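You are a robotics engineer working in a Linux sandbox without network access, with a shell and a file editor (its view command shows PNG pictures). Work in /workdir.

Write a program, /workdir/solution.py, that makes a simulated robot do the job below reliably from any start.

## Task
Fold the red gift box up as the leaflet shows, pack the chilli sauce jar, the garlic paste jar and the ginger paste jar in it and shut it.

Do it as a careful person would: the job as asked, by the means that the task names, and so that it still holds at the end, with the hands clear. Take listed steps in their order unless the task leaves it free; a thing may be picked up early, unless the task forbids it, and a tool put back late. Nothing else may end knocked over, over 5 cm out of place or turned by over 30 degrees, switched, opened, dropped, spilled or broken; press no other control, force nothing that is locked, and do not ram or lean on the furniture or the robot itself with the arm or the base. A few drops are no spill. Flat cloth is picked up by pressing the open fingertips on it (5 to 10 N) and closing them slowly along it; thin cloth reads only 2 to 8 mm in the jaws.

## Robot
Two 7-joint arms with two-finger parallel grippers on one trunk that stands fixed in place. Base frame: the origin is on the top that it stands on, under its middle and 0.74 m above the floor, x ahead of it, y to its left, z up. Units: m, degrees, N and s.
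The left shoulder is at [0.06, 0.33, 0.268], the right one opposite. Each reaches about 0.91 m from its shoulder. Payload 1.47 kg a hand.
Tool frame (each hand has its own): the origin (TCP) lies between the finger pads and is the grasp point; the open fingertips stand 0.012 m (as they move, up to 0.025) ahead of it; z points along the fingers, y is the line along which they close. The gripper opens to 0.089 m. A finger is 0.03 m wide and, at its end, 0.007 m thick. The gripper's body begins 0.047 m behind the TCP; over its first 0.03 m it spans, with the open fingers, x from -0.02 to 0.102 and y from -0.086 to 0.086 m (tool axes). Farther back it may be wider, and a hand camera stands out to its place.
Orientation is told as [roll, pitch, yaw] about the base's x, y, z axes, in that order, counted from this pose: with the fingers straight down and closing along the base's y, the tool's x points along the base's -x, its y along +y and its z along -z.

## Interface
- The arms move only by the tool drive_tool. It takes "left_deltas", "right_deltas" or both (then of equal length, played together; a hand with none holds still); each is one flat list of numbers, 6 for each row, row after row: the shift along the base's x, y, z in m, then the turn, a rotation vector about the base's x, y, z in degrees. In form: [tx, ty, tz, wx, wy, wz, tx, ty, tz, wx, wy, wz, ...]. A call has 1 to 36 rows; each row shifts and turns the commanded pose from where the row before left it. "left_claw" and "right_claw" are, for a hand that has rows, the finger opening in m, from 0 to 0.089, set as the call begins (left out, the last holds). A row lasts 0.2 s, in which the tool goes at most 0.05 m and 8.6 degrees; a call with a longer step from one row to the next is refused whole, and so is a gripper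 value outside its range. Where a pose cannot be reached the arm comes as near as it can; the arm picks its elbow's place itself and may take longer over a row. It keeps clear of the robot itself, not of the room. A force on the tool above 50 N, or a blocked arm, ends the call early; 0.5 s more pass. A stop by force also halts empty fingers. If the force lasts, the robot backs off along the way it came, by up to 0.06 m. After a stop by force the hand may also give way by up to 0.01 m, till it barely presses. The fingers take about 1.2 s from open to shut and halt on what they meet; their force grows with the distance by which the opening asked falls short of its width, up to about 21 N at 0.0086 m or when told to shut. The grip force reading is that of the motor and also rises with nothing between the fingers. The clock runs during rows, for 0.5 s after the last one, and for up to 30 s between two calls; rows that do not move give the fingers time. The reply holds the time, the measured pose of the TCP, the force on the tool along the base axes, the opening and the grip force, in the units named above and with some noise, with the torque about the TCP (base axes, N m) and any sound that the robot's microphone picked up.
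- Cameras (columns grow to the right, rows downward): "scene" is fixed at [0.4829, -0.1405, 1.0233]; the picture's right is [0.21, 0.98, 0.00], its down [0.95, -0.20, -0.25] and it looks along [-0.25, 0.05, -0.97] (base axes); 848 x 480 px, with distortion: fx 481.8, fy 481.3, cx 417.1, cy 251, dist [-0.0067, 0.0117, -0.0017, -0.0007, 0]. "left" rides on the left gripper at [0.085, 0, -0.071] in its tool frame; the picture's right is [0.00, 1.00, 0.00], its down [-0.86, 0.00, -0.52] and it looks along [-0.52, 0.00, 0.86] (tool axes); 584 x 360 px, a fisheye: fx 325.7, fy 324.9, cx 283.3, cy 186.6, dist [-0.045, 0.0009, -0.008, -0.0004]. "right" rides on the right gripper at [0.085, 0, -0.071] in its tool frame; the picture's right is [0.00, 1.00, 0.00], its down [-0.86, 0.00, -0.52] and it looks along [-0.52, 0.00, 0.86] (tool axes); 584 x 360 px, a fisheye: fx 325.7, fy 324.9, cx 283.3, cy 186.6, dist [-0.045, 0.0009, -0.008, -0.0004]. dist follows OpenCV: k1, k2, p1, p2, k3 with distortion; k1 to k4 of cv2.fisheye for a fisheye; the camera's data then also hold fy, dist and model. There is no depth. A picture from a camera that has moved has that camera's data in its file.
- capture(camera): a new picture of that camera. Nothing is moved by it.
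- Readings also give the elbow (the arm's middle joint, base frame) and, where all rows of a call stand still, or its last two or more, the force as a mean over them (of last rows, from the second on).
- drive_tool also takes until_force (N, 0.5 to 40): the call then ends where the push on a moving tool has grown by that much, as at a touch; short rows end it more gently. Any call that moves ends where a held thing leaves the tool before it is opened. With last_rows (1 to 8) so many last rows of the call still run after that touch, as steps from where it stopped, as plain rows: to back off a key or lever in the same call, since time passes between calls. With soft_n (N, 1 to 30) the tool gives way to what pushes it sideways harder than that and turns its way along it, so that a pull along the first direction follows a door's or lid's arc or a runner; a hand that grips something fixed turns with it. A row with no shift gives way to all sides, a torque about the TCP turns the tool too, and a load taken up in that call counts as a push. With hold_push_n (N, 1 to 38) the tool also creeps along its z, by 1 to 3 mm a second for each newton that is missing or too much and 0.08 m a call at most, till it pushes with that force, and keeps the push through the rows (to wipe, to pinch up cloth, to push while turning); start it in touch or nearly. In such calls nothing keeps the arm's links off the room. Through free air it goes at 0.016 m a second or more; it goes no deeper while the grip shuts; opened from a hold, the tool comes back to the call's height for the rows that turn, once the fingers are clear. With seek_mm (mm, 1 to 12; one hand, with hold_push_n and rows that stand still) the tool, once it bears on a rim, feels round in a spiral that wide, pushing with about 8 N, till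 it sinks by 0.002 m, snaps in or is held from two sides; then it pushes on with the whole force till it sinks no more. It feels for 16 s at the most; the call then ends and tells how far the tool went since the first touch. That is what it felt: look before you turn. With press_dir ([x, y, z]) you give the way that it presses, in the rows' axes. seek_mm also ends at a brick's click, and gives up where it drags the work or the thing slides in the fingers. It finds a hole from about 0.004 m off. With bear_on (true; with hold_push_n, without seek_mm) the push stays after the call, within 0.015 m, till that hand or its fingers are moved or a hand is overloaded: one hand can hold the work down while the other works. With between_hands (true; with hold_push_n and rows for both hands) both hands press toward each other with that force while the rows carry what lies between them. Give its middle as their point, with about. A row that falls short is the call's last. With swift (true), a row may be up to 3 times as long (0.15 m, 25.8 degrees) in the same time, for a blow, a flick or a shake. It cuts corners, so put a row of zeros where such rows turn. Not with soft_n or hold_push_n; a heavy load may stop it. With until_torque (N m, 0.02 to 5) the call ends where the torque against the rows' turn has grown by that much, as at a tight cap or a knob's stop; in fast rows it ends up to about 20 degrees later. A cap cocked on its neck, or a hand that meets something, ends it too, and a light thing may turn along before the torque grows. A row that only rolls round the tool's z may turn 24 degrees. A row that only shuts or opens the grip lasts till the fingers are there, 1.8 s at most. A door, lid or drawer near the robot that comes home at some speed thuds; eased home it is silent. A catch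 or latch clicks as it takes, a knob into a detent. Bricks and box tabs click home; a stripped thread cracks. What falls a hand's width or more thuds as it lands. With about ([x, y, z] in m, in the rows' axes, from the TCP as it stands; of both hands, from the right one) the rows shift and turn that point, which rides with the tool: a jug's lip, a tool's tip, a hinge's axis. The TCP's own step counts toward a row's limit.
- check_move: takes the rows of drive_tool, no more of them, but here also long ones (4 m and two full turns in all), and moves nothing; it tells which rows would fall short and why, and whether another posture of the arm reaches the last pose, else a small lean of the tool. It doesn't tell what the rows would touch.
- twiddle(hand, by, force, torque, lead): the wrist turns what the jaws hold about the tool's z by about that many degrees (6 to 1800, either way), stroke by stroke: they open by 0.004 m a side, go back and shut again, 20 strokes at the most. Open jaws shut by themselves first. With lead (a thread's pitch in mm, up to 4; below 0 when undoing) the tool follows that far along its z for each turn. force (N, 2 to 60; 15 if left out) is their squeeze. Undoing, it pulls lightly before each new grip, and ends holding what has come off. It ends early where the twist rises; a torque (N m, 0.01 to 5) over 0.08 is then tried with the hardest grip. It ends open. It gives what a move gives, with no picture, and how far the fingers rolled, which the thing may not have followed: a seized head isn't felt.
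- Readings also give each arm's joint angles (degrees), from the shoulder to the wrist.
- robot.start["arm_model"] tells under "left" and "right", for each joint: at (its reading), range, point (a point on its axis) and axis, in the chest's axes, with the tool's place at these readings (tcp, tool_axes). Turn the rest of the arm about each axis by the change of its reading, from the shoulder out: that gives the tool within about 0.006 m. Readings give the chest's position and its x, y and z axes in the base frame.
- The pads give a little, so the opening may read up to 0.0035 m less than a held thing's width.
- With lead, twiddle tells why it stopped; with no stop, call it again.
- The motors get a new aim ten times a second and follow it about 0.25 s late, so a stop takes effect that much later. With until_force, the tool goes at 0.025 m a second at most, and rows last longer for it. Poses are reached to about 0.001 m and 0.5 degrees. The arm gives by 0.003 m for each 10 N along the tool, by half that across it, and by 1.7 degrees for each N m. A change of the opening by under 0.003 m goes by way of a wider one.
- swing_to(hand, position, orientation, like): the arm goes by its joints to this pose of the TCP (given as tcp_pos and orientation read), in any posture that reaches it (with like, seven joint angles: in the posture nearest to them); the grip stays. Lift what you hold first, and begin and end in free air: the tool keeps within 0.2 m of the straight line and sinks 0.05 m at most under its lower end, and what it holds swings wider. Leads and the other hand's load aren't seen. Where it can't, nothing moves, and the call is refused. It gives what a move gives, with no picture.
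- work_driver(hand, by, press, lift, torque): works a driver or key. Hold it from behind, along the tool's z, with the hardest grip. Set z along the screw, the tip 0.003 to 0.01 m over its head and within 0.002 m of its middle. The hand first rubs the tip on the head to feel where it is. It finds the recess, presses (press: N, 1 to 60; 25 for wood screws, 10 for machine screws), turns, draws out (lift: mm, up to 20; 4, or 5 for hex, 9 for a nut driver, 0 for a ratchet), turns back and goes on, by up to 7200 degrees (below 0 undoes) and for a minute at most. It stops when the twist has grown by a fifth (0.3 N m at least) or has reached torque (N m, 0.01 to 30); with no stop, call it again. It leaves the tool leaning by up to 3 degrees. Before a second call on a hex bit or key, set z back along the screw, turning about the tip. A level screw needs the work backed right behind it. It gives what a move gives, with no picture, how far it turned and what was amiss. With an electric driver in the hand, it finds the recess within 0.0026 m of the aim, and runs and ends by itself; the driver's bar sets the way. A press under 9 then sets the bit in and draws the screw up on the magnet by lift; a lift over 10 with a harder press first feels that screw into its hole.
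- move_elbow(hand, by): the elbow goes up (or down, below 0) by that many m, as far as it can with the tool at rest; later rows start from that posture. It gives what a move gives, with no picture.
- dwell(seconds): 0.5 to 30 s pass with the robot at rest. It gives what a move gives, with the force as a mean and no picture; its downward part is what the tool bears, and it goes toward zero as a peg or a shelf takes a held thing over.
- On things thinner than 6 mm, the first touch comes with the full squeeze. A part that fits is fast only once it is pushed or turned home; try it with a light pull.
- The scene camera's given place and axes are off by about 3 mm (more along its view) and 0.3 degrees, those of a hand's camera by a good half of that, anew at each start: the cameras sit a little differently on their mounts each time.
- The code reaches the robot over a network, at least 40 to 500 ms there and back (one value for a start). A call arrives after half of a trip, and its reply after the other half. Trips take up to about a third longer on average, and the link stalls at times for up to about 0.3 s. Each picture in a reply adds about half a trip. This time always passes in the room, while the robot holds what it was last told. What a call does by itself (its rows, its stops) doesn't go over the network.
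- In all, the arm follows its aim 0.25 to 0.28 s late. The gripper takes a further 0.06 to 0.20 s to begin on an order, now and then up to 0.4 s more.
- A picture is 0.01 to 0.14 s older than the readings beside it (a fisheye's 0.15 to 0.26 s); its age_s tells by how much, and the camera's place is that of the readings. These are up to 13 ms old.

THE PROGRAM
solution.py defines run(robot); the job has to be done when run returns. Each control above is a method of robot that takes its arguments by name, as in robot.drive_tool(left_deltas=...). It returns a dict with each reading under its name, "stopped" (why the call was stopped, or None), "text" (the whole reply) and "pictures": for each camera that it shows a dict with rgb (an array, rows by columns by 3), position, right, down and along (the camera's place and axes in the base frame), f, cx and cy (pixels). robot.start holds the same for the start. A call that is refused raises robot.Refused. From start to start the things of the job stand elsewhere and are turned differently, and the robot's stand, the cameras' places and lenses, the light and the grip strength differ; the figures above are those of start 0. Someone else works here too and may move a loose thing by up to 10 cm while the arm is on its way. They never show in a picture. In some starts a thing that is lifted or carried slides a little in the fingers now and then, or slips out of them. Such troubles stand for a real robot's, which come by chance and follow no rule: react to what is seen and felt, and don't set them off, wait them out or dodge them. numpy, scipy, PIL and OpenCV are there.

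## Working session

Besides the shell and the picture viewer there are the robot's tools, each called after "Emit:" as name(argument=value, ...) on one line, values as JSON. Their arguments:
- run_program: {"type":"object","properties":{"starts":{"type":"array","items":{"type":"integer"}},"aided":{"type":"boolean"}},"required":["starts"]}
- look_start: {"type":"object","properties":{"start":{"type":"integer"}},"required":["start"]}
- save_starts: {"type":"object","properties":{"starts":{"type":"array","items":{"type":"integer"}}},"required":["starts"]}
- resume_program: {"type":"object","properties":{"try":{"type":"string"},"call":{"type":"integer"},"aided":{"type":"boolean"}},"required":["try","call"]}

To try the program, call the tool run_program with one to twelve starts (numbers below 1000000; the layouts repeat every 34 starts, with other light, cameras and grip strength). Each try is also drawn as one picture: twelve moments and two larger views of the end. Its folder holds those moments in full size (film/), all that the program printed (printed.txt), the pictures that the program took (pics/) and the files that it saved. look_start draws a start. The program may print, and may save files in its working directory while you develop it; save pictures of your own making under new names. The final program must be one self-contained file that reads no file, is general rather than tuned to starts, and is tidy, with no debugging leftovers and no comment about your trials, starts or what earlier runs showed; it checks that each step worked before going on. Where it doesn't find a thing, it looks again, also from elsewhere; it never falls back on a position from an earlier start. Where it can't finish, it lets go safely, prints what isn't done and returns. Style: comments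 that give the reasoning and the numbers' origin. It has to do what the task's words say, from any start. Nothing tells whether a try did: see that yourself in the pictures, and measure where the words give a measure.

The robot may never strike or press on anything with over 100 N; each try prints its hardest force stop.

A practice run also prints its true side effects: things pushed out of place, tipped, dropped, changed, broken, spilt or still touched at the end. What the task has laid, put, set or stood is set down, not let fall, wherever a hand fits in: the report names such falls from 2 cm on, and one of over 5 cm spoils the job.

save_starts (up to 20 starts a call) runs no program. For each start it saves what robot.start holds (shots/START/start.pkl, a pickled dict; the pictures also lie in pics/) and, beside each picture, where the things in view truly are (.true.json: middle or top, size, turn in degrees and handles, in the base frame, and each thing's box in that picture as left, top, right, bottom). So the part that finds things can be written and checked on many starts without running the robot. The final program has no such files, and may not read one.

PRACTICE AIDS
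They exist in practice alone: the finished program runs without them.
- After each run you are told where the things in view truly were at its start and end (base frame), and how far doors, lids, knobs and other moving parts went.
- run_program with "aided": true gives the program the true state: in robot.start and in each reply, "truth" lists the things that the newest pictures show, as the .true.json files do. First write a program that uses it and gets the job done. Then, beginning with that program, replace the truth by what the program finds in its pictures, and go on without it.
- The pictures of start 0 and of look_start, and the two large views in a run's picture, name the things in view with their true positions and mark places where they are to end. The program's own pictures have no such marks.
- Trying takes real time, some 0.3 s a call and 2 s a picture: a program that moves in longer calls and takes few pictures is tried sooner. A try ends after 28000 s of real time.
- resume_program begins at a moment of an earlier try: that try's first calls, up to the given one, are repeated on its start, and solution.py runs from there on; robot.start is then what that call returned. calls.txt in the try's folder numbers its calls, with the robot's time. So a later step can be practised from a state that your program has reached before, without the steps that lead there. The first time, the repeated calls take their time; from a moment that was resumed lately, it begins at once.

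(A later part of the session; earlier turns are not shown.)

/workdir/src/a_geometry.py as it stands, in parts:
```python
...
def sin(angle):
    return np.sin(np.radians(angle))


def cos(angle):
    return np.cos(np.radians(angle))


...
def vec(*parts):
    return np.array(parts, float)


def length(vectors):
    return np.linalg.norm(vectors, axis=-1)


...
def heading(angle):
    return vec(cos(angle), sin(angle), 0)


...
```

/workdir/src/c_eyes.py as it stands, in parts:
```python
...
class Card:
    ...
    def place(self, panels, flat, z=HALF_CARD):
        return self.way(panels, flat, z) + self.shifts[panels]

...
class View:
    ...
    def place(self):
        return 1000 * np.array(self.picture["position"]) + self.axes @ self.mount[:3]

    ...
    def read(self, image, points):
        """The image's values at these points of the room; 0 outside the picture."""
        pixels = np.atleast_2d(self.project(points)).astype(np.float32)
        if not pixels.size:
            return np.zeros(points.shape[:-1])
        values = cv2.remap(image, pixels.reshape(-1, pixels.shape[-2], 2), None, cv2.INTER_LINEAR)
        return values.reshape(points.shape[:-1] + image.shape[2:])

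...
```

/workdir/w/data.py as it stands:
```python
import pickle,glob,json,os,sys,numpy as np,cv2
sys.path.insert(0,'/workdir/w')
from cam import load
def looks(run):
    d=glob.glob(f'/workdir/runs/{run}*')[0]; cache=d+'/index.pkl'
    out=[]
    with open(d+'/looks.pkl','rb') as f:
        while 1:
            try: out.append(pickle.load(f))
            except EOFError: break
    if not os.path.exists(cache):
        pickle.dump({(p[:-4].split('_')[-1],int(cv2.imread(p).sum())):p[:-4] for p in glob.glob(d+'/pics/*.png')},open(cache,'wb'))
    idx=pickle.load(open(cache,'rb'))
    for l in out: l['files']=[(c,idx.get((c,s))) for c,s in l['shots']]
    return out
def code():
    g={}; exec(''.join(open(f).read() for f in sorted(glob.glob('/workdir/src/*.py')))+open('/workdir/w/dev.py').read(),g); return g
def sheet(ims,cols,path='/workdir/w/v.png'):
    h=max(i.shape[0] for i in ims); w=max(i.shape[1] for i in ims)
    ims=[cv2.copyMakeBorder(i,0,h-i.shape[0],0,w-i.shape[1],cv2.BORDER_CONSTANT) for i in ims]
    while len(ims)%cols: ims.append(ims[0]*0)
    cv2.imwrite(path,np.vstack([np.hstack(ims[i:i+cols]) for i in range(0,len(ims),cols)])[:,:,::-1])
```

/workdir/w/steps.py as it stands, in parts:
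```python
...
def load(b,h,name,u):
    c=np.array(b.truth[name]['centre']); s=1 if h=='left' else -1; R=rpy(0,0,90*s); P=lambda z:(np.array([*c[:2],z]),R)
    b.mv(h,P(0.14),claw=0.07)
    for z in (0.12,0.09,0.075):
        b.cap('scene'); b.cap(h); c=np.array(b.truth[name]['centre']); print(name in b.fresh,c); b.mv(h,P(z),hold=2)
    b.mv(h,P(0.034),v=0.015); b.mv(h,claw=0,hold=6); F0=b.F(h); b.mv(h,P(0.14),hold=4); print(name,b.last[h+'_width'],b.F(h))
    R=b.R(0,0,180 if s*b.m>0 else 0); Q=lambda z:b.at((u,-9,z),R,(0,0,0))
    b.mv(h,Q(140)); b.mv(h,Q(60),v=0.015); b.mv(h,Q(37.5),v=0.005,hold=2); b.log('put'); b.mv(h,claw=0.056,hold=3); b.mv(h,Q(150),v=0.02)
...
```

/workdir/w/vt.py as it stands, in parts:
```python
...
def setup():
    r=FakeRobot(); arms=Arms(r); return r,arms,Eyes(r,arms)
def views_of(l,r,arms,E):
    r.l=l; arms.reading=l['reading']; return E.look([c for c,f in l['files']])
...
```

```bash
cd /workdir && sed -n 301,520p src/e_folding.py; cat src/f_packing.py
```

```text
    # --- side walls ------------------------------------------------------------------------------

    def hold_side_wall(self, hand, v, z):
        """Pinch the finished side wall at +u, three layers of card; leaning forward, off the lid."""
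        def grip(above):
            return self.box.put((95, v - above / 2, z + above), self.box.lean(0, -35))

        self.take_hold(hand, [grip(120), grip(92 - z)], grip(0), "side wall", 9, jaws=36)

    def let_go_of_wall(self, hand):
        self.arms.go(hand, jaws=32, hold=4)
        self.arms.go(hand, self.arms.aim[hand].drawn_back(85))

    def fold_side(self, side):
        """Raise the side flap, roll it in over the ears and push its tabs into the floor's slots."""
        box, arms = self.box, self.arms
        worker, helper = box.face(side)
        other_side_done = -side in self.latched
        if other_side_done:
            self.hold_side_wall(helper, v=2, z=28)
        else:
            def grip(above):
                return box.put((68, -57.5 - 0.03 * above, 48 + above), box.lean(0, -2, camera=0), TCP)

            self.take_hold(helper, [box.put((100, -90, 130), box.lean(0, -5, camera=-70)), grip(55)],
                           grip(0), "front wall", 3)
        self.slide_box(helper, *side_place(side))
        self.look()
        self.raise_side_flap(worker, helper, 100 if other_side_done else SIDE_END)
        if self.roll_in(worker):
            self.latched.add(side)
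            box.folds.update({box.near("outer"): 90, box.near("ridge"): 81, box.near("inner"): 99})
        self.let_go_of_wall(worker)
        arms.go(worker, box.put((-190, -70, 170), box.lean(0, -5)))
        if other_side_done:
            self.slide_box(helper, *PACKING_PLACE)
        self.let_go_of_wall(helper)

    def raise_side_flap(self, worker, helper, pivot):
        """The helper tips the box about u = pivot till the flap's end is 36 up; a finger goes under it."""
        box, arms = self.box, self.arms
        inner_face = vec(0, 6.5 * self.inner_finger(), TIP[2])

        def finger(place, lean):
            return box.put(place, box.lean(-lean, -5), inner_face)

        def under_flap(angle, reach, lean):
            return finger((-SIDE_HINGE - reach * cos(angle) - HALF_CARD * sin(angle), -3,
                           HALF_CARD + reach * sin(angle) - HALF_CARD * cos(angle)), lean)

        level = arms.aim[helper]
        tipping = np.cross(box.way((-1, 0, 0)), UP) * np.degrees(36 / (pivot + SIDE_END))
        arms.move({worker: [finger((-262, -3, 120), 28), finger((-255, -3, 40), 28)],
                   helper: [level, level.turned(tipping, box.point((pivot, 0, 0)))]}, jaws={worker: 0})
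        arms.go(worker, finger((-248, -3, 10), 28), finger((-226, -3, 10), 28), step=12)
        arms.move({worker: [under_flap(13, 126, 28)], helper: [level.shifted(-UP)]}, step=8)
        arms.go(worker, *[under_flap(*where) for where in (
            (25, 124, 28), (40, 122, 28), (55, 120, 26), (67, 117, 22), (79, 114, 16), (91, 112, 10))],
            step=12, hold=2)

    def inner_finger(self):
        """The sign of the tool's y axis at the worker's finger that is nearer the box."""
        return np.sign(self.box.lean(0, 0)[:, 1] @ self.box.way((1, 0, 0)))

    def roll_in(self, hand):
        """Fold the inner wall over and down; returns whether both tabs clicked home."""
        box, arms = self.box, self.arms
        edge = vec(14.5, 0, 24)

        def pushing_over(angle, reach, out, forward):
            """Jaws open by 50, the outside of the inner finger on the inner wall."""
            place = (-SIDE_HINGE + reach * sin(angle) - HALF_CARD * cos(angle), 10,
                     WALL + HALF_CARD + reach * cos(angle) + HALF_CARD * sin(angle))
            return box.put(place, box.lean(-out, -forward), vec(14.5, 31.5 * self.inner_finger(), 22.8))

        def astride(u, z):
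            # Leaning 25 forward, the palm will meet the ridge over the middle of the wall.
            return box.put((u, 10, z), box.lean(0, -25), edge)

        arms.go(hand, pushing_over(15, 44, 15, 8), jaws=50, hold=4)
        arms.go(hand, *[pushing_over(*where) for where in (
            (30, 44, 15, 12), (45, 44, 12, 16), (60, 44, 8, 20), (75, 46, 4, 25))], step=8)
        # The outer finger now stays on the outer wall, and the inner one follows the inner wall's arc.
        for angle, reach in ((0, 42), (30, 43), (48, 46), (63, 51)):
            width = 8.2 + reach * cos(angle) + HALF_CARD * sin(angle)
            z = 68.5 - reach * sin(angle) + HALF_CARD * cos(angle)
            arms.go(hand, astride(-100.7 + width / 2, z), jaws=width, step=5, hold=2)
        clicks = arms.clicks
        # The hand rises as the jaws shut: that lets the tabs ride over the floor to their slots.
        for u, z, width in ((-90, 27, 17), (-94, 33, 8), (-95, 36, 0)):
            arms.go(hand, astride(u, z), jaws=width, step=1, hold=2)
            if arms.width(hand) < 13:
                break
        for push in (22, 28, 32):
            # The palm presses the ridge flat; loose jaws only guide, tight ones would take the push.
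            arms.go(hand, astride(-95, 12), jaws=11.5, step=4, hold=2)
            for z in (7, 4.5, 2.5, 0.5, -1.5, -3, -4.5, -6):
                if arms.clicks >= clicks + 2 or arms.force(hand)[2] > push:
                    break
                arms.go(hand, astride(-95, z), step=3, hold=2)
            arms.go(hand, jaws=0, hold=6)
            arms.go(hand, astride(-95, box.place_of(arms.pose(hand), edge)[2] + 0.5), step=2, hold=2)
            if arms.clicks >= clicks + 2:
                return True
        return False

    # --- lid -------------------------------------------------------------------------------------

    def crease_tuck_flap(self):
        """Grip the flap and turn it to 112. It stays at 60, with spring enough to hold the lid shut."""
        box, arms = self.box, self.arms
        worker, helper = box.face(1)

        def grip(lid, flap, above=0):
            along = vec(0, -sin(flap), cos(flap))
            return box.put(on_lid(lid, -40, LID, back_wall=85) + along * (16 + above),
                           tool_axes(box.way(along), box.way((-1, 0, 0))))

        self.hold_side_wall(helper, v=20, z=50)  # behind and above the jars
        self.slide_box(helper, *PACKING_PLACE)
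        arms.go(worker, box.put((-170, -20, 270), box.lean(0, -5, camera=-135)), grip(-5, -5, 65), jaws=64)
        if not arms.go(worker, grip(-5, -5), step=15, touch=6):
            raise Trouble("a finger landed on the tuck flap")
        arms.pinch(worker, 1, 7, "tuck flap")
        arms.go(worker, *[grip(*angles) for angles in between((-5, -5), (-20, 95), 8)], step=12, hold=2)
        arms.go(worker, *[grip(*angles) for angles in between((-20, 95), (5, 65), 3)], step=12)
        box.folds["flap"] = 60
        arms.go(worker, jaws=35, hold=3)
        arms.go(worker, grip(5, 65, 70), box.put((-150, -40, 220), box.lean(0, -15, camera=-130)))
        self.let_go_of_wall(helper)

    def wing_grips(self, wing, lid, jaws_at=None, above=0.0, lean=30.0, back_wall=84.0):
        """Both hands' poses on their wings; they come down along the lid, leaning clear of the flap."""
        box, poses = self.box, {}
        up_the_lid, off_the_lid = vec(0, -sin(lid), cos(lid)), vec(0, -cos(lid), -sin(lid))
        for hand, end in zip(box.face(1), (-1, 1)):
            along, across = (vec(end * cos(angle), 0, 0) + off_the_lid * sin(angle)
                             for angle in (wing, jaws_at or wing))
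            top = up_the_lid * cos(lean) + across * sin(lean)
            place = on_lid(lid, end * WING_HINGE, 68, back_wall=back_wall) + 36 * along + above * top
            poses[hand] = box.put(place, tool_axes(box.way(top), box.way(across)))
        return poses

    def move_both(self, pairs, **options):
        return self.arms.move({hand: [pair[hand] for pair in pairs] for hand in SIGN}, **options)

    def shut_lid(self):
        self.lead_wings_in()
        self.lead_flap_in()
        self.press_lid_down()

    def lead_wings_in(self):
        """Sprung wings would land on the side walls, so both are held square while the lid tilts."""
        box = self.box
        worker, helper = box.face(1)
        via = {worker: box.put((-150, -40, 200), box.lean(0, -20, camera=-110)),
               helper: box.put((150, -40, 200), box.lean(0, -20, camera=-70))}
        # The jaws come already turned by 42, which spares the wrists; shutting, they turn the wings.
        self.move_both([via, self.wing_grips(0, -3, jaws_at=42, above=50)], jaws=dict.fromkeys(SIGN, 60), hold=2)
        self.check_box_is_still_there()
        self.move_both([self.wing_grips(0, -3, jaws_at=42)], step=15)
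        self.move_both([self.wing_grips(38, -3, jaws_at=42)], jaws=dict.fromkeys(SIGN, 0), step=3, hold=3)
        if not all(1 < self.arms.width(hand) < 7 for hand in SIGN):
            raise Trouble("a wing is not in the jaws")
        self.move_both([self.wing_grips(wing, lid, lean=lean, back_wall=wall) for wing, lid, lean, wall
                        in np.linspace((42, -3, 30, 84), (92, 5, 35, 87), 5)], step=12)
        self.move_both([self.wing_grips(92, lid, lean=lean, back_wall=87)
                        for lid, lean in between((5, 35), (46, 30), 9)], step=8, hold=2)
        box.folds.update({"back": 88, "lid": 44, "wing-": 88, "wing+": 88})

    def finger_on_lid(self, tilt, gap=0.0):
        box = self.box
        axes = box.lean(np.interp(tilt, [65, 85], [25, 8]), np.interp(tilt, [45, 90], [10, -5]))
        depth = finger_depth(axes, box.way((0, cos(tilt), sin(tilt))))
        return box.put(on_lid(tilt, 52, 88, -HALF_CARD - gap - depth), axes)

    def fork(self, tilt, flap, above=0.0):
        """Pose and opening of jaws that stand astride the fold of lid and flap, 41 down either."""
        half = (180 - flap) / 2
        top = vec(0, -sin(tilt - half), cos(tilt - half))
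        place = on_lid(tilt, -38, LID) + top * (HALF_CARD / sin(half) - 41 * cos(half) + above)
        axes = tool_axes(self.box.way(top), self.box.way((-1, 0, 0)))
        return self.box.put(place, axes, vec(0, 0, 22)), 2 * 41 * sin(half)

    def lead_flap_in(self):
        """The flap has to be bent past 102 to get inside the front wall; a fork does that without
        pushing the box away. A finger keeps the lid from springing up while the hands change."""
        box, arms = self.box, self.arms
        worker, helper = box.face(1)
        arms.go(helper, jaws=16, hold=3)
        arms.go(helper, arms.aim[helper].drawn_back(70), step=15)
        arms.go(helper, box.put((150, -70, 190), box.lean(10, -30)),
                box.put((100, 10, 200), self.finger_on_lid(45).axes), self.finger_on_lid(45, 25), jaws=0)
        arms.go(helper, self.finger_on_lid(45), step=8)
        arms.go(worker, jaws=16, hold=3)
        arms.go(worker, arms.aim[worker].drawn_back(70), step=15)
        arms.go(worker, box.put((-130, -80, 200), box.lean(0, -25, camera=-120)), self.fork(45, 60, 55)[0], jaws=76)
        for tilt, flap in ((45, 60), (46, 78), (47, 92), (49, 103), (52, 114)):
            pose, width = self.fork(tilt, flap)
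            arms.go(worker, pose, jaws=width, step=8, hold=2)
        self.move_both([{worker: self.fork(tilt, 114)[0], helper: self.finger_on_lid(tilt)} for tilt in (58, 65)],
                       step=5, hold=2)
        arms.go(worker, jaws=65, hold=3)
        arms.go(worker, self.fork(65, 114, 60)[0], box.put((-170, -30, 220), box.lean(0, -10, camera=-140)))
        box.folds.update({"back": 90, "lid": 64, "flap": 102})

    def press_lid_down(self):
        """Friction of wings and flap keeps the lid where it is put; 3 N move it, more means a jam."""
        box, arms = self.box, self.arms
        _, hand = box.face(1)
        for tilt in (72, 80, 86, 90, 93):
            arms.go(hand, self.finger_on_lid(tilt), step=5, hold=2)
            if arms.force(hand)[2] > 12:
                break
        arms.go(hand, arms.aim[hand].drawn_back(20), step=4)
        arms.go(hand, arms.aim[hand].drawn_back(60))
        box.folds.update({"lid": 90, "flap": 89})


# ------------------------------------------------------------------------------------------------
# The jars
# ------------------------------------------------------------------------------------------------

GRIP_HEIGHT = 34  # of the TCP: the pads take the jar's upper two thirds
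HOVER = 82  # of the TCP for the last look: the fingertips are then just over the lid
CARRYING_HEIGHTS = (46, 95, 130)  # the lowest leaves 12 under the jar, so that a slip does no harm
OPEN_JAWS = 70
SLOTS = ((0, -9), (52, -9), (-52, -9))  # (u, v); at v = -9 the open hand just clears the upright lid
PACKING_TILTS = (0, 10, -10)  # with more, the hand's camera would meet the box's walls
ALL_TILTS = (0, 10, -10, 15, 20, -20, 28, 35)  # with more, it would meet the table
WORK_WIDTH = 330  # nearer to the middle than this, a jar is in the way of the blank or the hands
# Beside the work and in easy reach; x = 268 is the farthest at which a jar surely stands on the table.
SPARE_PLACES = ((268, 345), (200, 345), (255, 415), (268, 380), (205, 385), (195, 440), (268, 485), (215, 500))


def hand_points(width):
    """Points all over a hand with this opening, in tool axes."""
    links = np.interp(width, [0, 89], [50, 86])
    blocks = [((-22, 22), (-52, 52), (-77, -47)), ((-37, 37), (-52, 52), (-160, -77)),
              ((-50, 50), (-50, 50), (-290, -160)), ((-55, -30), (-16, 16), (-120, -73)),
              ((75, 110), (-18, 18), (-98, -60)), ((-18, 18), (-links, links), (-55, -32))]
    blocks += [((-16, 16), (s * width / 2, s * (width / 2 + 13)), (-32, 22)) for s in (1, -1)]
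    grids = [np.meshgrid(*[np.linspace(a, b, 2 + int(abs(b - a) / 22)) for a, b in block]) for block in blocks]
    return np.vstack([np.stack(grid, -1).reshape(-1, 3) for grid in grids])


HAND_POINTS = hand_points(OPEN_JAWS)


def gap_to_cylinder(points, centre, radius, height):
    return np.maximum(length(points[:, :2] - centre) - radius, points[:, 2] - height)


def gap_to_block(points, low, high):
    return np.maximum(low - points, points - high).max(axis=1)


class Packing(Bench):
    """Finds the jars, sets them out of the blank's way, and later puts them in the box."""

    def __init__(self, robot):
        super().__init__(robot)
        self.jars = []  # (x, y) of those outside the box
        self.packed = []  # (u, v) of those in it
        self.left_limit, self.right_limit = 520.0, -440.0

    def note_jars(self, places):
        """Sort what the cameras found; the table reaches at least as far as the jars stand."""
        self.jars, self.packed = [], []
        for place in places:
            u, v, _ = self.box.axes.T @ (vec(*place, 0) - self.box.centre)
            if self.latched and abs(u) < 75 and abs(v) < 40:
                self.packed.append(vec(u * self.box.side, v))
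            else:
                self.jars.append(place)
                self.left_limit = max(self.left_limit, place[1] + 130)
                self.right_limit = min(self.right_limit, place[1])

    def find_jars(self):
        self.watch()
        places = self.eyes.find_jars(self.views, self.box)
        if len(places) < 3:
            places = self.eyes.find_jars(self.views + self.look_around(), self.box)
        self.note_jars(places)

    # --- planning --------------------------------------------------------------------------------

    def clearance(self, hand, stances, jars, carrying=False):
        """The least gap between the hand and what stands about. A wall may stand on the left,
        and the leaflet leans against another behind the robot."""
        points = [pose.place + HAND_POINTS @ pose.axes.T for pose in (s.pose for s in stances)]
        if carrying:
            points += [vec(s.x, s.y, s.z - GRIP_HEIGHT) + [JAR_RADIUS * heading(a) for a in range(0, 360, 45)]
                       for s in stances]
        points = np.vstack(points)
        behind = np.where(abs(points[:, 1]) < 380, np.minimum(80 + points[:, 2] / 3, 150), 150)
        gaps = [self.left_limit - points[:, 1], points[:, 0] + behind]
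        gaps += [gap_to_cylinder(points, centre, radius, height) for centre, radius, height in ROBOT_COLUMNS]
        gaps += [gap_to_cylinder(points, jar, JAR_RADIUS, JAR_HEIGHT) for jar in jars]
        if self.latched:
            local = (points - self.box.centre) @ self.box.axes
            gaps += [gap_to_block(local, vec(-100, -62, 0), vec(100, 62, 69)),
                     gap_to_block(local, vec(-145, 58, 0), vec(145, 88, 240))]
        if hand == "left":  # its forearm bows out by 145 to the left
            gaps.append(np.array([self.left_limit - SHOULDER[hand][1] - radius / 2 * sin(bearing) - 145 * cos(bearing)
                                  for radius, bearing, *_ in (s.polar(hand) for s in stances)]))
        return min(gap.min() for gap in gaps)

    def grips(self, hand, place, jars, tilts):
        """Stances on a jar at this place, the easiest first."""
        rated = []
        for tilt in tilts:
            for azimuth in range(0, 360, 15):
                stance = Stance(*place, GRIP_HEIGHT, azimuth, tilt)
                radius, _, _, twist, _ = stance.polar(hand)
                # Within 185 of the shoulder the elbow is at its end; so is the last joint at 175.
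                if not 185 < radius < 620 or abs(twist) > 160:
                    continue
                gap = self.clearance(hand, [stance], jars)
                if gap > 5:
                    rated.append((abs(tilt) / 10 + (twist / 70) ** 2 + max(0, 235 - radius) / 15
                                  + max(0, 30 - gap) / 8, stance))
        return [stance for _, stance in sorted(rated)]

    def free_way(self, hand, first, last, jars, heights, carrying=False):
        """From one stance to another at the lowest of these heights that is free, or None."""
        for z in heights:
            way = [first.at(max(z, first.z))]
            way += orbit(hand, way[0], last.at(max(z, last.z))) + [last]
            fine = [Stance(*s) for a, b in zip(way, way[1:-1])
                    for s in between(a._replace(azimuth=b.azimuth + wrap(a.azimuth - b.azimuth)), b, 3)]
            if self.clearance(hand, fine, jars, carrying) > 3:
                return way
        return None

    def plan(self, jar, tilts, ways_on):
        """The hand, its way to the jar and its way on with it. ways_on(hand, grip, other jars)
        yields the latter to choose from."""
        others = [other for other in self.jars if other is not jar]
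        for hand in sorted(SIGN, key=lambda hand: -SIGN[hand] * jar[1]):
            for grip in self.grips(hand, jar, others, tilts)[:30]:
                way_to = self.free_way(hand, aside(hand), grip.at(HOVER), self.jars, (130, 200, 275))
                if not way_to or not self.arms.can_follow(hand, [s.pose for s in way_to + [grip]]):
                    continue
                for way_on in ways_on(hand, grip, others):
                    if way_on and self.arms.can_follow(hand, [s.pose for s in way_to + [grip] + way_on]):
                        return hand, way_to, way_on
        return None

    def in_the_way(self, place):
        """Whether the blank would sweep over this place on its way to the middle, or be worked there."""
        box = self.box
        if self.latched:
            return False
        outline = np.vstack([edge_points(panel.outline, 20)[0] for panel in PANELS.values()])
        goal = vec(BACK_WALL_X, 40, 0)
        for t in np.linspace(0, 1, 12):
            axes = rotation(UP * (box.yaw + t * wrap(90 - box.yaw)))
            swept = (box.centre + t * (goal - box.centre))[:2] + outline @ axes[:2, :2].T
            if length(swept - place).min() < JAR_RADIUS + 14:
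                return True
        return abs(place[1]) < WORK_WIDTH

    def ways_to_a_spare_place(self, hand, grip, others):
        for x, y in SPARE_PLACES:
            place = vec(x, y * SIGN[hand])
            if (place[1] < self.right_limit or self.in_the_way(place)
                    or any(length(place - other) < 66 for other in others)
                    or not self.grips(hand, place, others, PACKING_TILTS)):
                continue
            for last in self.grips(hand, place, others, [grip.tilt])[:2]:
                yield self.free_way(hand, grip, last, others, CARRYING_HEIGHTS, carrying=True)

    def ways_into_the_box(self, hand, grip, others):
        """Low along the table, up beside the box and in over its side wall; the camera points inward."""
        box, sign = self.box, SIGN[hand]
        box.face(1)

        def stance(u, v, z):
            return Stance(*box.point((u, v, z)), box.yaw + 90 + 90 * sign, grip.tilt)

        beside = stance(190 * sign, -40, GRIP_HEIGHT + 12)
        way = self.free_way(hand, grip, beside, others, CARRYING_HEIGHTS, carrying=True)
        for u, v in SLOTS:
            if way and all(length(vec(u, v) - other) > 2 * JAR_RADIUS + 2 for other in self.packed):
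                yield way[:-1] + [beside.at(118), stance(u, v - 12, 118), stance(u, v, 85), stance(u, v, GRIP_HEIGHT + 3)]

    # --- doing -----------------------------------------------------------------------------------

    def move_jar(self, jar, tilts, ways_on):
        """Returns False if there is no way to do it."""
        arms = self.arms
        for hand in SIGN:
            arms.go(hand, aside(hand).pose)
        plan = self.plan(jar, tilts, ways_on)
        if not plan:
            return False
        hand, way_to, way_on = plan
        arms.go(hand, *[s.pose for s in way_to], jaws=OPEN_JAWS, hold=2)
        try:
            grip = self.take_jar(hand, way_to[-1])
        except Trouble:
            arms.go(hand, way_to[-1].pose, jaws=OPEN_JAWS, hold=3)
            arms.go(hand, *[s.pose for s in reversed(way_to)])
            raise
        try:
            arms.go(hand, *[s.pose for s in way_on[:-1]], step=25, carrying=True)
            self.set_jar_down(hand, way_on[-1])
        except Trouble:
            self.abandon_jar(hand, [grip] + way_on[:-1])
            raise
        self.leave_jar(hand, way_on[-1])
        return True

    def take_jar(self, hand, hover):
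        """Look once more from just above, as the jar may have been moved meanwhile."""
        places = self.eyes.find_jars(self.eyes.look([hand]), self.box, near=vec(hover.x, hover.y))
        if not places or length(places[0] - (hover.x, hover.y)) > 14:
            raise Trouble("the jar is no longer where it was")
        grip = Stance(*places[0], GRIP_HEIGHT, hover.azimuth, hover.tilt)
        if not self.arms.go(hand, grip.at(HOVER - 8).pose, grip.pose, step=5, touch=6):
            raise Trouble("a finger landed on the jar")
        self.arms.pinch(hand, 2 * JAR_RADIUS - 4, 2 * JAR_RADIUS + 3, "jar")
        return grip

    def set_jar_down(self, hand, stance):
        """Go down till the jar stands; it may have slid down in the fingers."""
        arms = self.arms
        if arms.width(hand) < 2 * JAR_RADIUS - 6:
            raise Trouble("the jar has slipped out")
        if arms.go(hand, stance.at(stance.z + 5).pose, step=5, touch=4, carrying=True):
            arms.go(hand, stance.at(stance.z - 1.5).pose, step=1.5, touch=2.5, carrying=True)
        if arms.pose(hand).place[2] > stance.z + 26:
            raise Trouble("the jar has met something on its way down")

    def leave_jar(self, hand, stance):
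        arms = self.arms
        arms.go(hand, jaws=56, hold=4)
        arms.go(hand, stance.at(135).pose, step=20)
        way = self.free_way(hand, stance.at(135), watching(hand), [], (135, 200, 275))
        arms.go(hand, *[s.pose for s in way or [stance._replace(x=stance.x + 50, z=170), watching(hand)]])

    def abandon_jar(self, hand, way):
        """Go back the way the hand came, and stand the jar where it was if it is still held."""
        arms = self.arms
        passed = int(np.argmin([length(s.pose.place - arms.pose(hand).place) for s in way]))
        holding = arms.width(hand) > 2 * JAR_RADIUS - 6
        if holding:
            arms.go(hand, *[s.pose for s in way[passed:0:-1]], step=25)
            self.set_jar_down(hand, way[0])
        else:
            arms.go(hand, arms.aim[hand].shifted(UP * max(0, 135 - arms.aim[hand].place[2])), step=20)
        self.leave_jar(hand, way[0] if holding else way[passed])

    def awkward_jars(self):
        """Those in the way, and those that an upright hand cannot take; the outermost first."""
        def awkward(jar):
            others = [other for other in self.jars if other is not jar]
            hand = "left" if jar[1] > 0 else "right"
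            return self.in_the_way(jar) or not self.grips(hand, jar, others, PACKING_TILTS)

        return sorted(filter(awkward, self.jars), key=lambda jar: -jar[0])

    def set_a_jar_aside(self):
        for more_room in (0, 100):  # a jar behind the left arm cannot be reached within the cautious limit
            self.left_limit += more_room
            moved = any(self.move_jar(jar, ALL_TILTS, self.ways_to_a_spare_place) for jar in self.awkward_jars())
            self.left_limit -= more_room
            if moved:
                return
        raise Unfinished("no way was found to set a jar aside")

    def pack_a_jar(self):
        jars = sorted(self.jars, key=lambda jar: -jar[0])
        for tilts, ways_on in ((PACKING_TILTS, self.ways_into_the_box), (ALL_TILTS, self.ways_to_a_spare_place)):
            for jar in jars:
                if self.move_jar(jar, tilts, ways_on):
                    return
        raise Trouble("no way was found to pack a jar")
```

```bash
cd /workdir && cat w/jarview.py w/cam.py; ls runs | tail -12; ls shots/0 shots/0/pics; python3 - <<'E'
import sys; sys.path.insert(0,'/workdir/w')
from data import *
for r in ('053_start0','053_start12','053_start14','053_start23','054_start12','055_start12'):
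    L=looks(r); print(r,[(i,l['tag'],''.join(c[0] for c,f in l['files'])) for i,l in enumerate(L)])
E
```

```text
import sys; sys.path.insert(0,'/workdir/w')
from cam import *; from truth import *
tiles=[]
g=np.arange(-48,48)/1000*0.9; X,Y=np.meshgrid(g,g)
for n in range(0,34):
  for c in ('scene','left','right'):
    pic=load(f'/workdir/shots/{n}/pics/000_{c}')
    d=json.load(open(f'/workdir/shots/{n}/pics/000_{c}.true.json')); d=d if isinstance(d,list) else d['things']
    for t in d:
        if 'jar' in t['name']:
            uv=project(pic,np.stack([t['centre'][0]+Y,t['centre'][1]+X,0*X+0.04],-1)).astype(np.float32)
            im=cv2.remap(pic['rgb'],uv[...,0],uv[...,1],1)[:,:,::-1].copy(); cv2.putText(im,f'{n}{c[0]}',(2,11),0,0.4,(0,255,0),1); tiles.append(im)
print(len(tiles)); tiles=tiles[:144]
while len(tiles)%18: tiles.append(tiles[0]*0)
cv2.imwrite('/workdir/w/v.png',np.vstack([np.hstack(tiles[i:i+18]) for i in range(0,len(tiles),18)]))
import numpy as np, cv2, json
def load(p):
    d=json.load(open(p+'.json')); d={k:(np.array(v) if isinstance(v,list) else v) for k,v in d.items()}
    d['rgb']=cv2.imread(p+'.png')[:,:,::-1].copy(); return d
def project(pic,P):
    P=np.asarray(P,float)-pic['position']
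    x,y,z=P@pic['right'],P@pic['down'],P@pic['along']
    k=pic['dist']
    if pic['model']=='fisheye':
        r=np.hypot(x,y)+1e-12; t=np.arctan2(r,z); t2=t*t
        s=t*(1+t2*(k[0]+t2*(k[1]+t2*(k[2]+t2*k[3]))))/r; a,b=x*s,y*s; ok=t<1.3
    else:
        ok=z>0.02; zz=np.where(ok,z,1); x,y=x/zz,y/zz; r2=x*x+y*y; s=1+r2*(k[0]+r2*(k[1]+r2*k[4]))
        a=x*s+2*k[2]*x*y+k[3]*(r2+2*x*x); b=y*s+k[2]*(r2+2*y*y)+2*k[3]*x*y; ok&=r2<2
    return np.stack([np.where(ok,pic['cx']+pic['f']*a,-1e4),np.where(ok,pic['cy']+pic['fy']*b,-1e4)],-1)
048_start7
049_start7
050_start0
051_start0
052_start12
052_start23
053_start0
053_start12
053_start14
053_start23
054_start12
055_start12
shots/0:
pics
start.pkl

shots/0/pics:
000_left.json
000_left.png
000_left.true.json
000_right.json
000_right.png
000_right.true.json
000_scene.json
000_scene.png
000_scene.true.json
053_start0 [(0, 'survey', 'lrs'), (1, 'survey', 'lrs'), (2, 'survey', 'l'), (3, 'survey', 'r'), (4, '0', 'l'), (5, '0', 'lrs'), (6, '0', 'l'), (7, '0', 'lrs'), (8, '1', 'lrs'), (9, '1', 'lrs'), (10, '2', 'lrs'), (11, '2', 'lrs'), (12, '2', 'lrs'), (13, '2', 'lrs'), (14, '2', 'lrs'), (15, '2', 'lrs'), (16, '2', 'lrs'), (17, '2', 'lrs'), (18, '4', 'lrs'), (19, '4', 'lrs'), (20, '5', 'lrs'), (21, '5', 'lrs'), (22, '5', 'lrs'), (23, '5', 'lrs'), (24, '6', 'lrs'), (25, '6', 'lrs'), (26, '6', 'lrs'), (27, '6', 'lrs'), (28, '7', 'lrs'), (29, '7', 'lrs'), (30, '7', 'lrs'), (31, '7', 'lrs'), (32, '7', 'lrs'), (33, '7', 'lrs'), (34, '7', 'lrs'), (35, '7', 'lrs')]
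053_start12 [(0, 'survey', 'lrs'), (1, 'survey', 'lrs'), (2, 'survey', 'l'), (3, 'survey', 'r'), (4, '0', 'l'), (5, '0', 'lrs'), (6, '1', 'lrs'), (7, '1', 'lrs'), (8, '2', 'lrs'), (9, '2', 'lrs'), (10, '4', 'lrs'), (11, '4', 'lrs'), (12, '5', 'lrs'), (13, '5', 'lrs'), (14, '5', 'lrs'), (15, '5', 'lrs'), (16, '6', 'lrs'), (17, '6', 'lrs'), (18, '6', 'lrs'), (19, '6', 'lrs'), (20, '7', 'lrs'), (21, '7', 'lrs'), (22, '7', 'lrs'), (23, '7', 'lrs'), (24, '7', 'lrs'), (25, '7', 'lrs'), (26, '7', 'lrs'), (27, '7', 'lrs')]
053_start14 [(0, 'survey', 'lrs'), (1, 'survey', 'lrs'), (2, 'survey', 'l'), (3, 'survey', 'r')]
053_start23 [(0, 'survey', 'lrs'), (1, 'survey', 'lrs'), (2, 'survey', 'l'), (3, 'survey', 'r'), (4, '0', 'l'), (5, '0', 'lrs'), (6, '0', 'l'), (7, '0', 'lrs'), (8, '1', 'lrs'), (9, '1', 'lrs'), (10, '2', 'lrs'), (11, '2', 'lrs'), (12, '4', 'lrs'), (13, '4', 'lrs'), (14, '5', 'lrs'), (15, '5', 'lrs'), (16, '5', 'lrs'), (17, '5', 'lrs'), (18, '6', 'lrs'), (19, '6', 'lrs'), (20, '6', 'lrs'), (21, '6', 'lrs'), (22, '7', 'lrs'), (23, '7', 'lrs'), (24, '7', 'lrs'), (25, '7', 'lrs'), (26, '7', 'lrs'), (27, '7', 'lrs'), (28, '7', 'lrs'), (29, '7', 'lrs')]
054_start12 [(0, '7', 'lrs'), (1, '7', 'lrs'), (2, '7', 'lrs'), (3, '8', 'lrs'), (4, '8', 'lrs'), (5, '8', 'lrs'), (6, '9', 'lrs'), (7, '9', 'r'), (8, '9', 'lrs'), (9, '9', 'l'), (10, '9', 'lrs'), (11, '9', 'l'), (12, '9', 'lrs'), (13, '10', 'lrs'), (14, '10', 'lrs'), (15, '10', 'lrs'), (16, '10', 'lrs'), (17, '10', 'lrs'), (18, '10', 'lrs'), (19, '10', 'lrs'), (20, '10', 'lrs')]
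055_start12 [(0, '10', 'lrs'), (1, '10', 'lrs'), (2, '10', 'lrs'), (3, '11', 'lrs'), (4, '11', 'lrs')]
```

```bash
cd /workdir && python3 w/jarview.py && cp w/v.png w/v1.png && python3 - <<'E'
import sys; sys.path.insert(0,'/workdir/w')
from data import *
L=looks('054_start12'); ims=[]
for i in (12,): ims+=[load(f)['rgb'] for c,f in L[i]['files'][:2]]
for i in (7,9): ims+=[load(f)['rgb'] for c,f in L[i]['files']]
L=looks('053_start0')
for i in (2,3): ims+=[load(f)['rgb'] for c,f in L[i]['files']]
sheet(ims,3)
E
```

```text
306
```

View /workdir/w/v1.png

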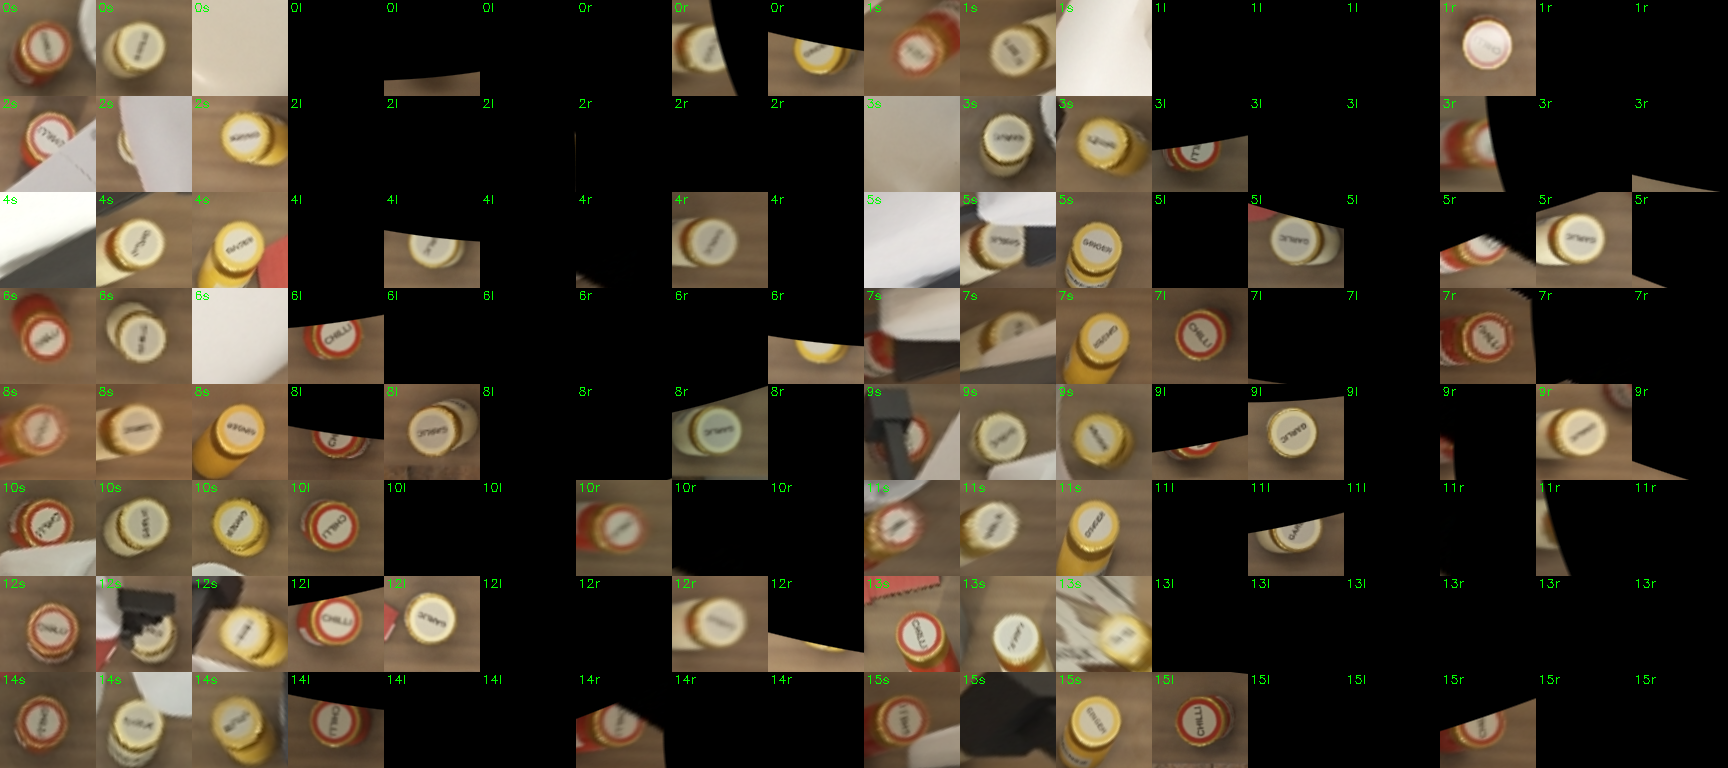

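View /workdir/w/v.png

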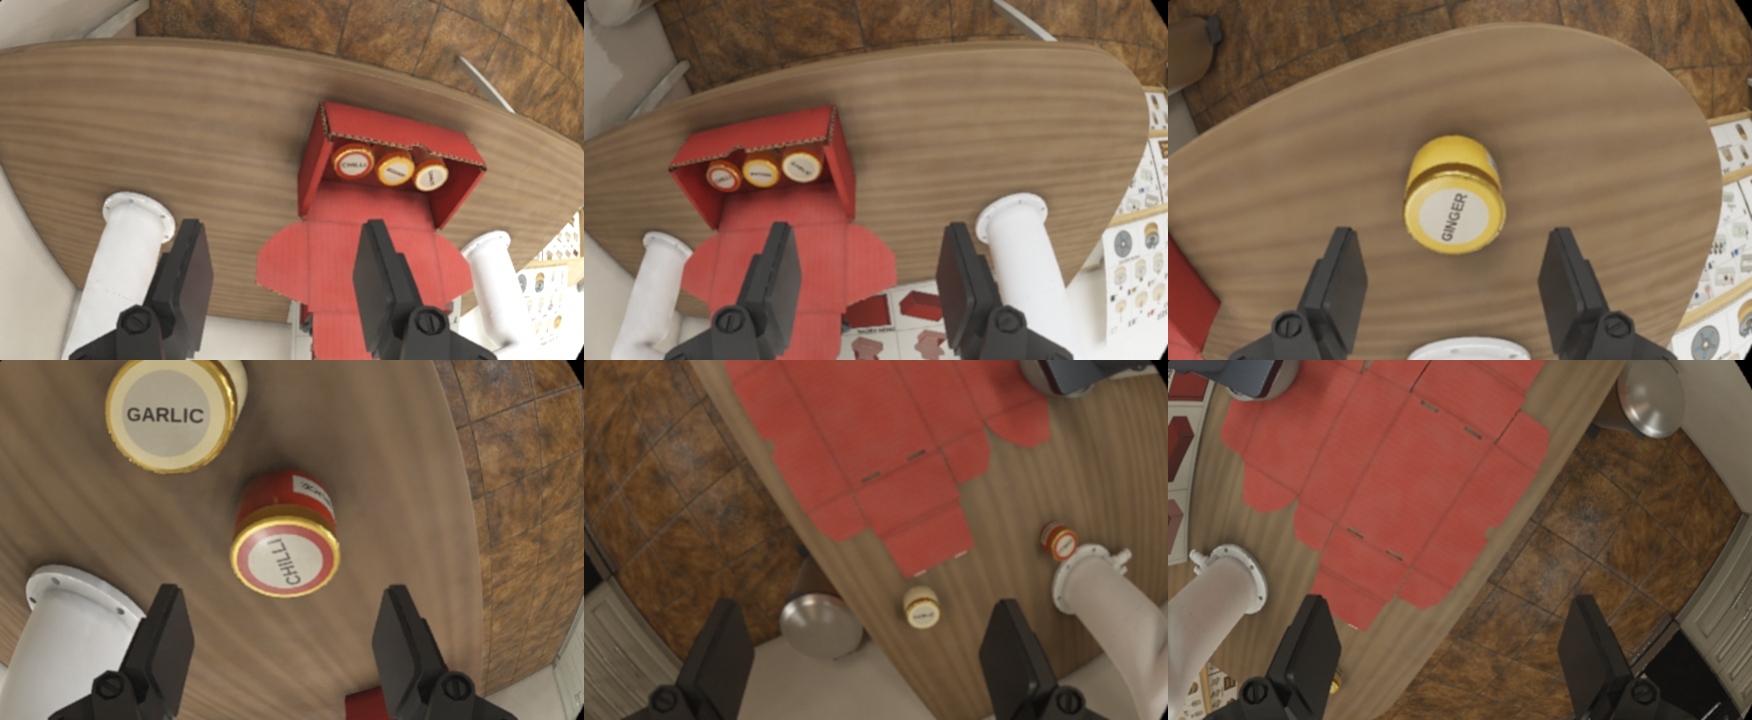

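```bash
cd /workdir && cat > w/jdata.py <<'E'
# all recorded views with true jar places
import sys; sys.path.insert(0,'/workdir/w')
from vt import *
def shot_sets():
    for n in range(34):
        st=pickle.load(open(f'/workdir/shots/{n}/start.pkl','rb')); r,arms,E=setup()
        l=dict(files=[(c,f'/workdir/shots/{n}/pics/000_{c}') for c in ('left','right','scene')],reading=st); J={}
        for c,f in l['files']:
            d=json.load(open(f+'.true.json')); d=d if isinstance(d,list) else d['things']
            J.update({t['name']:np.array(t['centre'])*1000 for t in d if t['name'].endswith('jar')})
        yield f's{n}',views_of(l,r,arms,E),J,None
def run_sets(runs):
    for run in runs:
        r,arms,E=setup(); J={}; L=looks(run)
        for l in L:
            if l['tag']=='survey': J.update({k:np.array(t['centre'])*1000 for k,t in l['truth'].items() if k.endswith('jar')})
        for i,l in enumerate(L):
            J.update({k:np.array(t['centre'])*1000 for k,t in l['truth'].items() if k.endswith('jar')})
            if l['tag'] in ('survey','0','9'): yield f'{run}:{i}',views_of(l,r,arms,E),dict(J),l
RUNS=['053_start0','053_start12','053_start14','053_start23','054_start12']
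E
python3 - <<'E'
import sys; sys.path.insert(0,'/workdir/w')
from jdata import *
import itertools
R=np.arange(0,30,1.0); A=np.array([heading(a) for a in range(0,360,15)])
out={}
for name,V,J,l in itertools.chain(shot_sets(),run_sets(RUNS)):
    for v in V:
        for k,j in J.items():
            c=vec(j[0],j[1],j[2]+20); P=c+R[:,None,None]*A
            if v.read(v.usable,P).min()<.99: continue
            C=v.read(v.colours,P); px=length(c-v.place)/v.picture['f']
            m=np.median(C,axis=1); 
            if m[12,2]-m[22,2]<0.15: continue
            out.setdefault((k,px<0.8),[]).append(m-m[12])
print(J)
np.set_printoptions(linewidth=250,precision=2,suppress=True)
print(R[8::1])
for k,a in sorted(out.items()):
    a=np.array(a); print(k,len(a))
    m=np.median(a,0); print(' B  ',m[8:,2]); print(' R-B',(m[:,0]-m[:,2])[8:])
E
```

```text
{'chilli sauce jar': array([263.,  50.,  23.]), 'garlic paste jar': array([260., -53.,  23.]), 'ginger paste jar': array([261.,  -3.,  23.])}
[ 8.  9. 10. 11. 12. 13. 14. 15. 16. 17. 18. 19. 20. 21. 22. 23. 24. 25. 26. 27. 28. 29.]
('chilli sauce jar', np.False_) 71
 B   [ 0.07  0.07  0.06  0.04  0.   -0.06 -0.15 -0.31 -0.48 -0.59 -0.64 -0.68 -0.71 -0.69 -0.7  -0.69 -0.7  -0.73 -0.73 -0.71 -0.72 -0.72]
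 R-B [-0.07 -0.07 -0.06 -0.03  0.    0.05  0.12  0.24  0.37  0.45  0.49  0.52  0.53  0.5   0.46  0.38  0.31  0.31  0.27  0.25  0.24  0.24]
('chilli sauce jar', np.True_) 3
 B   [-0.01 -0.   -0.01 -0.01  0.    0.   -0.01 -0.17 -0.59 -0.91 -0.96 -0.98 -0.88 -0.74 -0.6  -0.72 -0.75 -0.77 -0.76 -0.76 -0.75 -0.75]
 R-B [0.   0.   0.   0.   0.   0.   0.04 0.14 0.49 0.79 0.84 0.86 0.79 0.65 0.56 0.34 0.33 0.33 0.29 0.3  0.3  0.31]
('garlic paste jar', np.False_) 76
 B   [-0.    0.    0.   -0.    0.   -0.    0.   -0.   -0.01 -0.03 -0.06 -0.17 -0.33 -0.48 -0.59 -0.69 -0.75 -0.76 -0.76 -0.78 -0.78 -0.78]
 R-B [-0.01 -0.01 -0.01 -0.    0.    0.01  0.02  0.04  0.04  0.06  0.09  0.17  0.25  0.29  0.31  0.33  0.34  0.32  0.3   0.31  0.3   0.29]
('garlic paste jar', np.True_) 5
 B   [-0.01 -0.    0.    0.    0.    0.    0.    0.01  0.03  0.02  0.02 -0.03 -0.24 -0.51 -0.7  -0.71 -0.7  -0.71 -0.73 -0.72 -0.72 -0.72]
 R-B [ 0.01  0.    0.   -0.    0.    0.    0.01  0.03  0.08  0.09  0.11  0.14  0.31  0.45  0.51  0.39  0.35  0.33  0.33  0.28  0.29  0.3 ]
('ginger paste jar', np.False_) 67
 B   [ 0.08  0.06  0.05  0.02  0.   -0.04 -0.09 -0.16 -0.22 -0.27 -0.32 -0.37 -0.44 -0.48 -0.54 -0.59 -0.59 -0.6  -0.6  -0.61 -0.6  -0.6 ]
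 R-B [-0.1  -0.08 -0.06 -0.03  0.    0.05  0.1   0.17  0.22  0.27  0.31  0.35  0.36  0.32  0.3   0.27  0.23  0.22  0.2   0.21  0.2   0.19]
('ginger paste jar', np.True_) 1
 B   [ 0.   -0.   -0.   -0.    0.   -0.   -0.02 -0.22 -0.48 -0.64 -0.69 -0.68 -0.73 -0.88 -0.85 -0.88 -0.88 -0.85 -0.83 -0.8  -0.78 -0.77]
 R-B [-0.   -0.    0.   -0.    0.    0.    0.03  0.24  0.51  0.68  0.73  0.72  0.72  0.69  0.49  0.48  0.39  0.38  0.4   0.38  0.36  0.36]
```

```bash
cd /workdir && cat > w/jt.py <<'E'
import sys; sys.path.insert(0,'/workdir/w')
from jdata import *
import itertools
def feats(view,x,y,z,spacing):
    points=np.stack([x,y,np.full(x.shape,z)],-1)
    colours=view.read(view.colours,points); usable=view.read(view.usable,points)
    blue=colours[...,2]; warm=colours[...,0]-blue
    def around(image,radius):
        return np.array([cv2.warpAffine(image,np.array([[1,0,radius*cos(a)/spacing],[0,1,radius*sin(a)/spacing]]),image.shape[::-1]) for a in np.arange(0,360,22.5)])
    k=int(9/spacing)|1
    paper=cv2.morphologyEx(blue,cv2.MORPH_CLOSE,cv2.getStructuringElement(cv2.MORPH_ELLIPSE,(k,k)))
    disc=around(paper,11); rim=np.min([around(blue,r) for r in (21,23,25)],axis=0)
    drop=np.sort(disc-rim,axis=0)
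    w=np.max([around(warm,r) for r in (18,21)],axis=0)-around(warm,11).mean(axis=0)
    w=np.sort(w,axis=0)
    text=cv2.GaussianBlur(paper-blue,(0,0),5/spacing)
    return dict(drop=drop[1:6].mean(axis=0),d1=drop[1],warm=w[2],wm=w[8],text=text,even=disc.std(axis=0),centre=paper-disc.mean(axis=0),use=around(usable,21).min(axis=0),lvl=paper-np.median(blue[usable>.9]))
if __name__=='__main__':
    rows=[]; sp=2.0; x,y=np.mgrid[-150:480:sp,-620:760:sp]
    for name,V,J,l in itertools.chain(shot_sets(),run_sets(RUNS)):
        for v in V:
            F=feats(v,x,y,40,sp); s=F['drop']*(F['use']>.99)
            pk=np.argwhere((s==cv2.dilate(s,np.ones((15,15))))&(s>0.12))
            for i,j in pk:
                p=vec(x[i,j],y[i,j]); d=min(length(p-q[:2]) for q in J.values())
                g=np.arange(-40,40)*1.0; X,Y=np.meshgrid(g,g); tile=v.read(v.picture['rgb'],np.stack([p[0]+X,p[1]+Y,0*X+40],-1))
                rows.append(dict(name=name,cam=v.camera,p=p,d=d,px=length(vec(*p,40)-v.place)/v.picture['f'],el=(v.place[2]-40)/length(vec(*p,40)-v.place),tile=tile,**{k:float(F[k][i,j]) for k in F}))
    pickle.dump(rows,open('/workdir/w/jrows.pkl','wb')); print(len(rows))
E
time python3 w/jt.py && python3 - <<'E'
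import pickle,numpy as np,cv2,sys
sys.path.insert(0,'/workdir/w')
from data import sheet
R=pickle.load(open('/workdir/w/jrows.pkl','rb'))
T=[r for r in R if r['d']<9]; N=[r for r in R if r['d']>=9]
print(len(T),len(N))
np.set_printoptions(precision=2,suppress=True,linewidth=200)
for k in ('d','drop','d1','warm','wm','text','even','centre','lvl','px','el'):
    print(k.ljust(7),np.percentile([r[k] for r in T],[0,2,5,10,50,90,95,98,100]),np.percentile([r[k] for r in N],[0,5,50,90,95,99,100]))
N.sort(key=lambda r:-min(r['drop'],r['warm']*2)); T.sort(key=lambda r:min(r['drop'],r['warm']*2))
def t(r):
    im=r['tile'].copy(); cv2.putText(im,f"{r['drop']:.2f} {r['warm']:.2f}",(1,9),0,0.35,(0,255,0),1); cv2.putText(im,f"{r['name'][-6:]}{r['cam'][0]} {r['el']:.1f}",(1,77),0,0.33,(0,255,255),1); return im
sheet([t(r) for r in N[:60]+T[:40]],20)
E
```

```text
1653
217 1436
d       [0.   0.   0.   1.41 4.24 7.69 8.25 8.58 8.94] [  9.06  48.36 270.79 446.36 489.17 538.48 674.41]
drop    [0.13 0.38 0.49 0.59 0.77 0.92 1.35 1.42 1.47] [0.12 0.12 0.17 0.32 0.45 0.73 1.02]
d1      [-0.18  0.03  0.38  0.52  0.71  0.86  1.24  1.31  1.41] [-0.3  -0.02  0.08  0.17  0.23  0.67  0.87]
warm    [-0.16 -0.03  0.1   0.13  0.31  0.62  0.7   0.79  1.08] [-0.42 -0.15 -0.03  0.01  0.03  0.22  0.69]
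wm      [0.08 0.2  0.23 0.25 0.44 0.72 0.81 0.88 1.16] [-0.16 -0.02  0.06  0.25  0.33  0.54  0.81]
text    [0.   0.   0.01 0.03 0.09 0.12 0.14 0.15 0.18] [0.   0.   0.01 0.06 0.08 0.16 0.45]
even    [0.   0.01 0.01 0.01 0.05 0.11 0.16 0.21 0.4 ] [0.01 0.03 0.12 0.3  0.35 0.49 0.69]
centre  [-0.08 -0.06 -0.05 -0.04  0.01  0.07  0.1   0.16  0.29] [-0.49 -0.07  0.07  0.28  0.35  0.54  0.89]
lvl     [0.02 0.22 0.29 0.35 0.59 0.75 0.78 0.82 1.1 ] [-0.74 -0.26  0.42  0.83  0.91  1.07  1.39]
px      [0.34 0.42 0.87 1.04 1.59 2.54 2.69 2.8  3.64] [0.35 0.95 1.86 2.77 2.92 3.3  4.22]
el      [0.23 0.39 0.42 0.5  0.78 0.97 0.98 0.99 1.  ] [0.23 0.37 0.8  0.94 0.97 0.99 1.  ]
real	0m30.546s
user	0m34.961s
sys	0m5.486s
```

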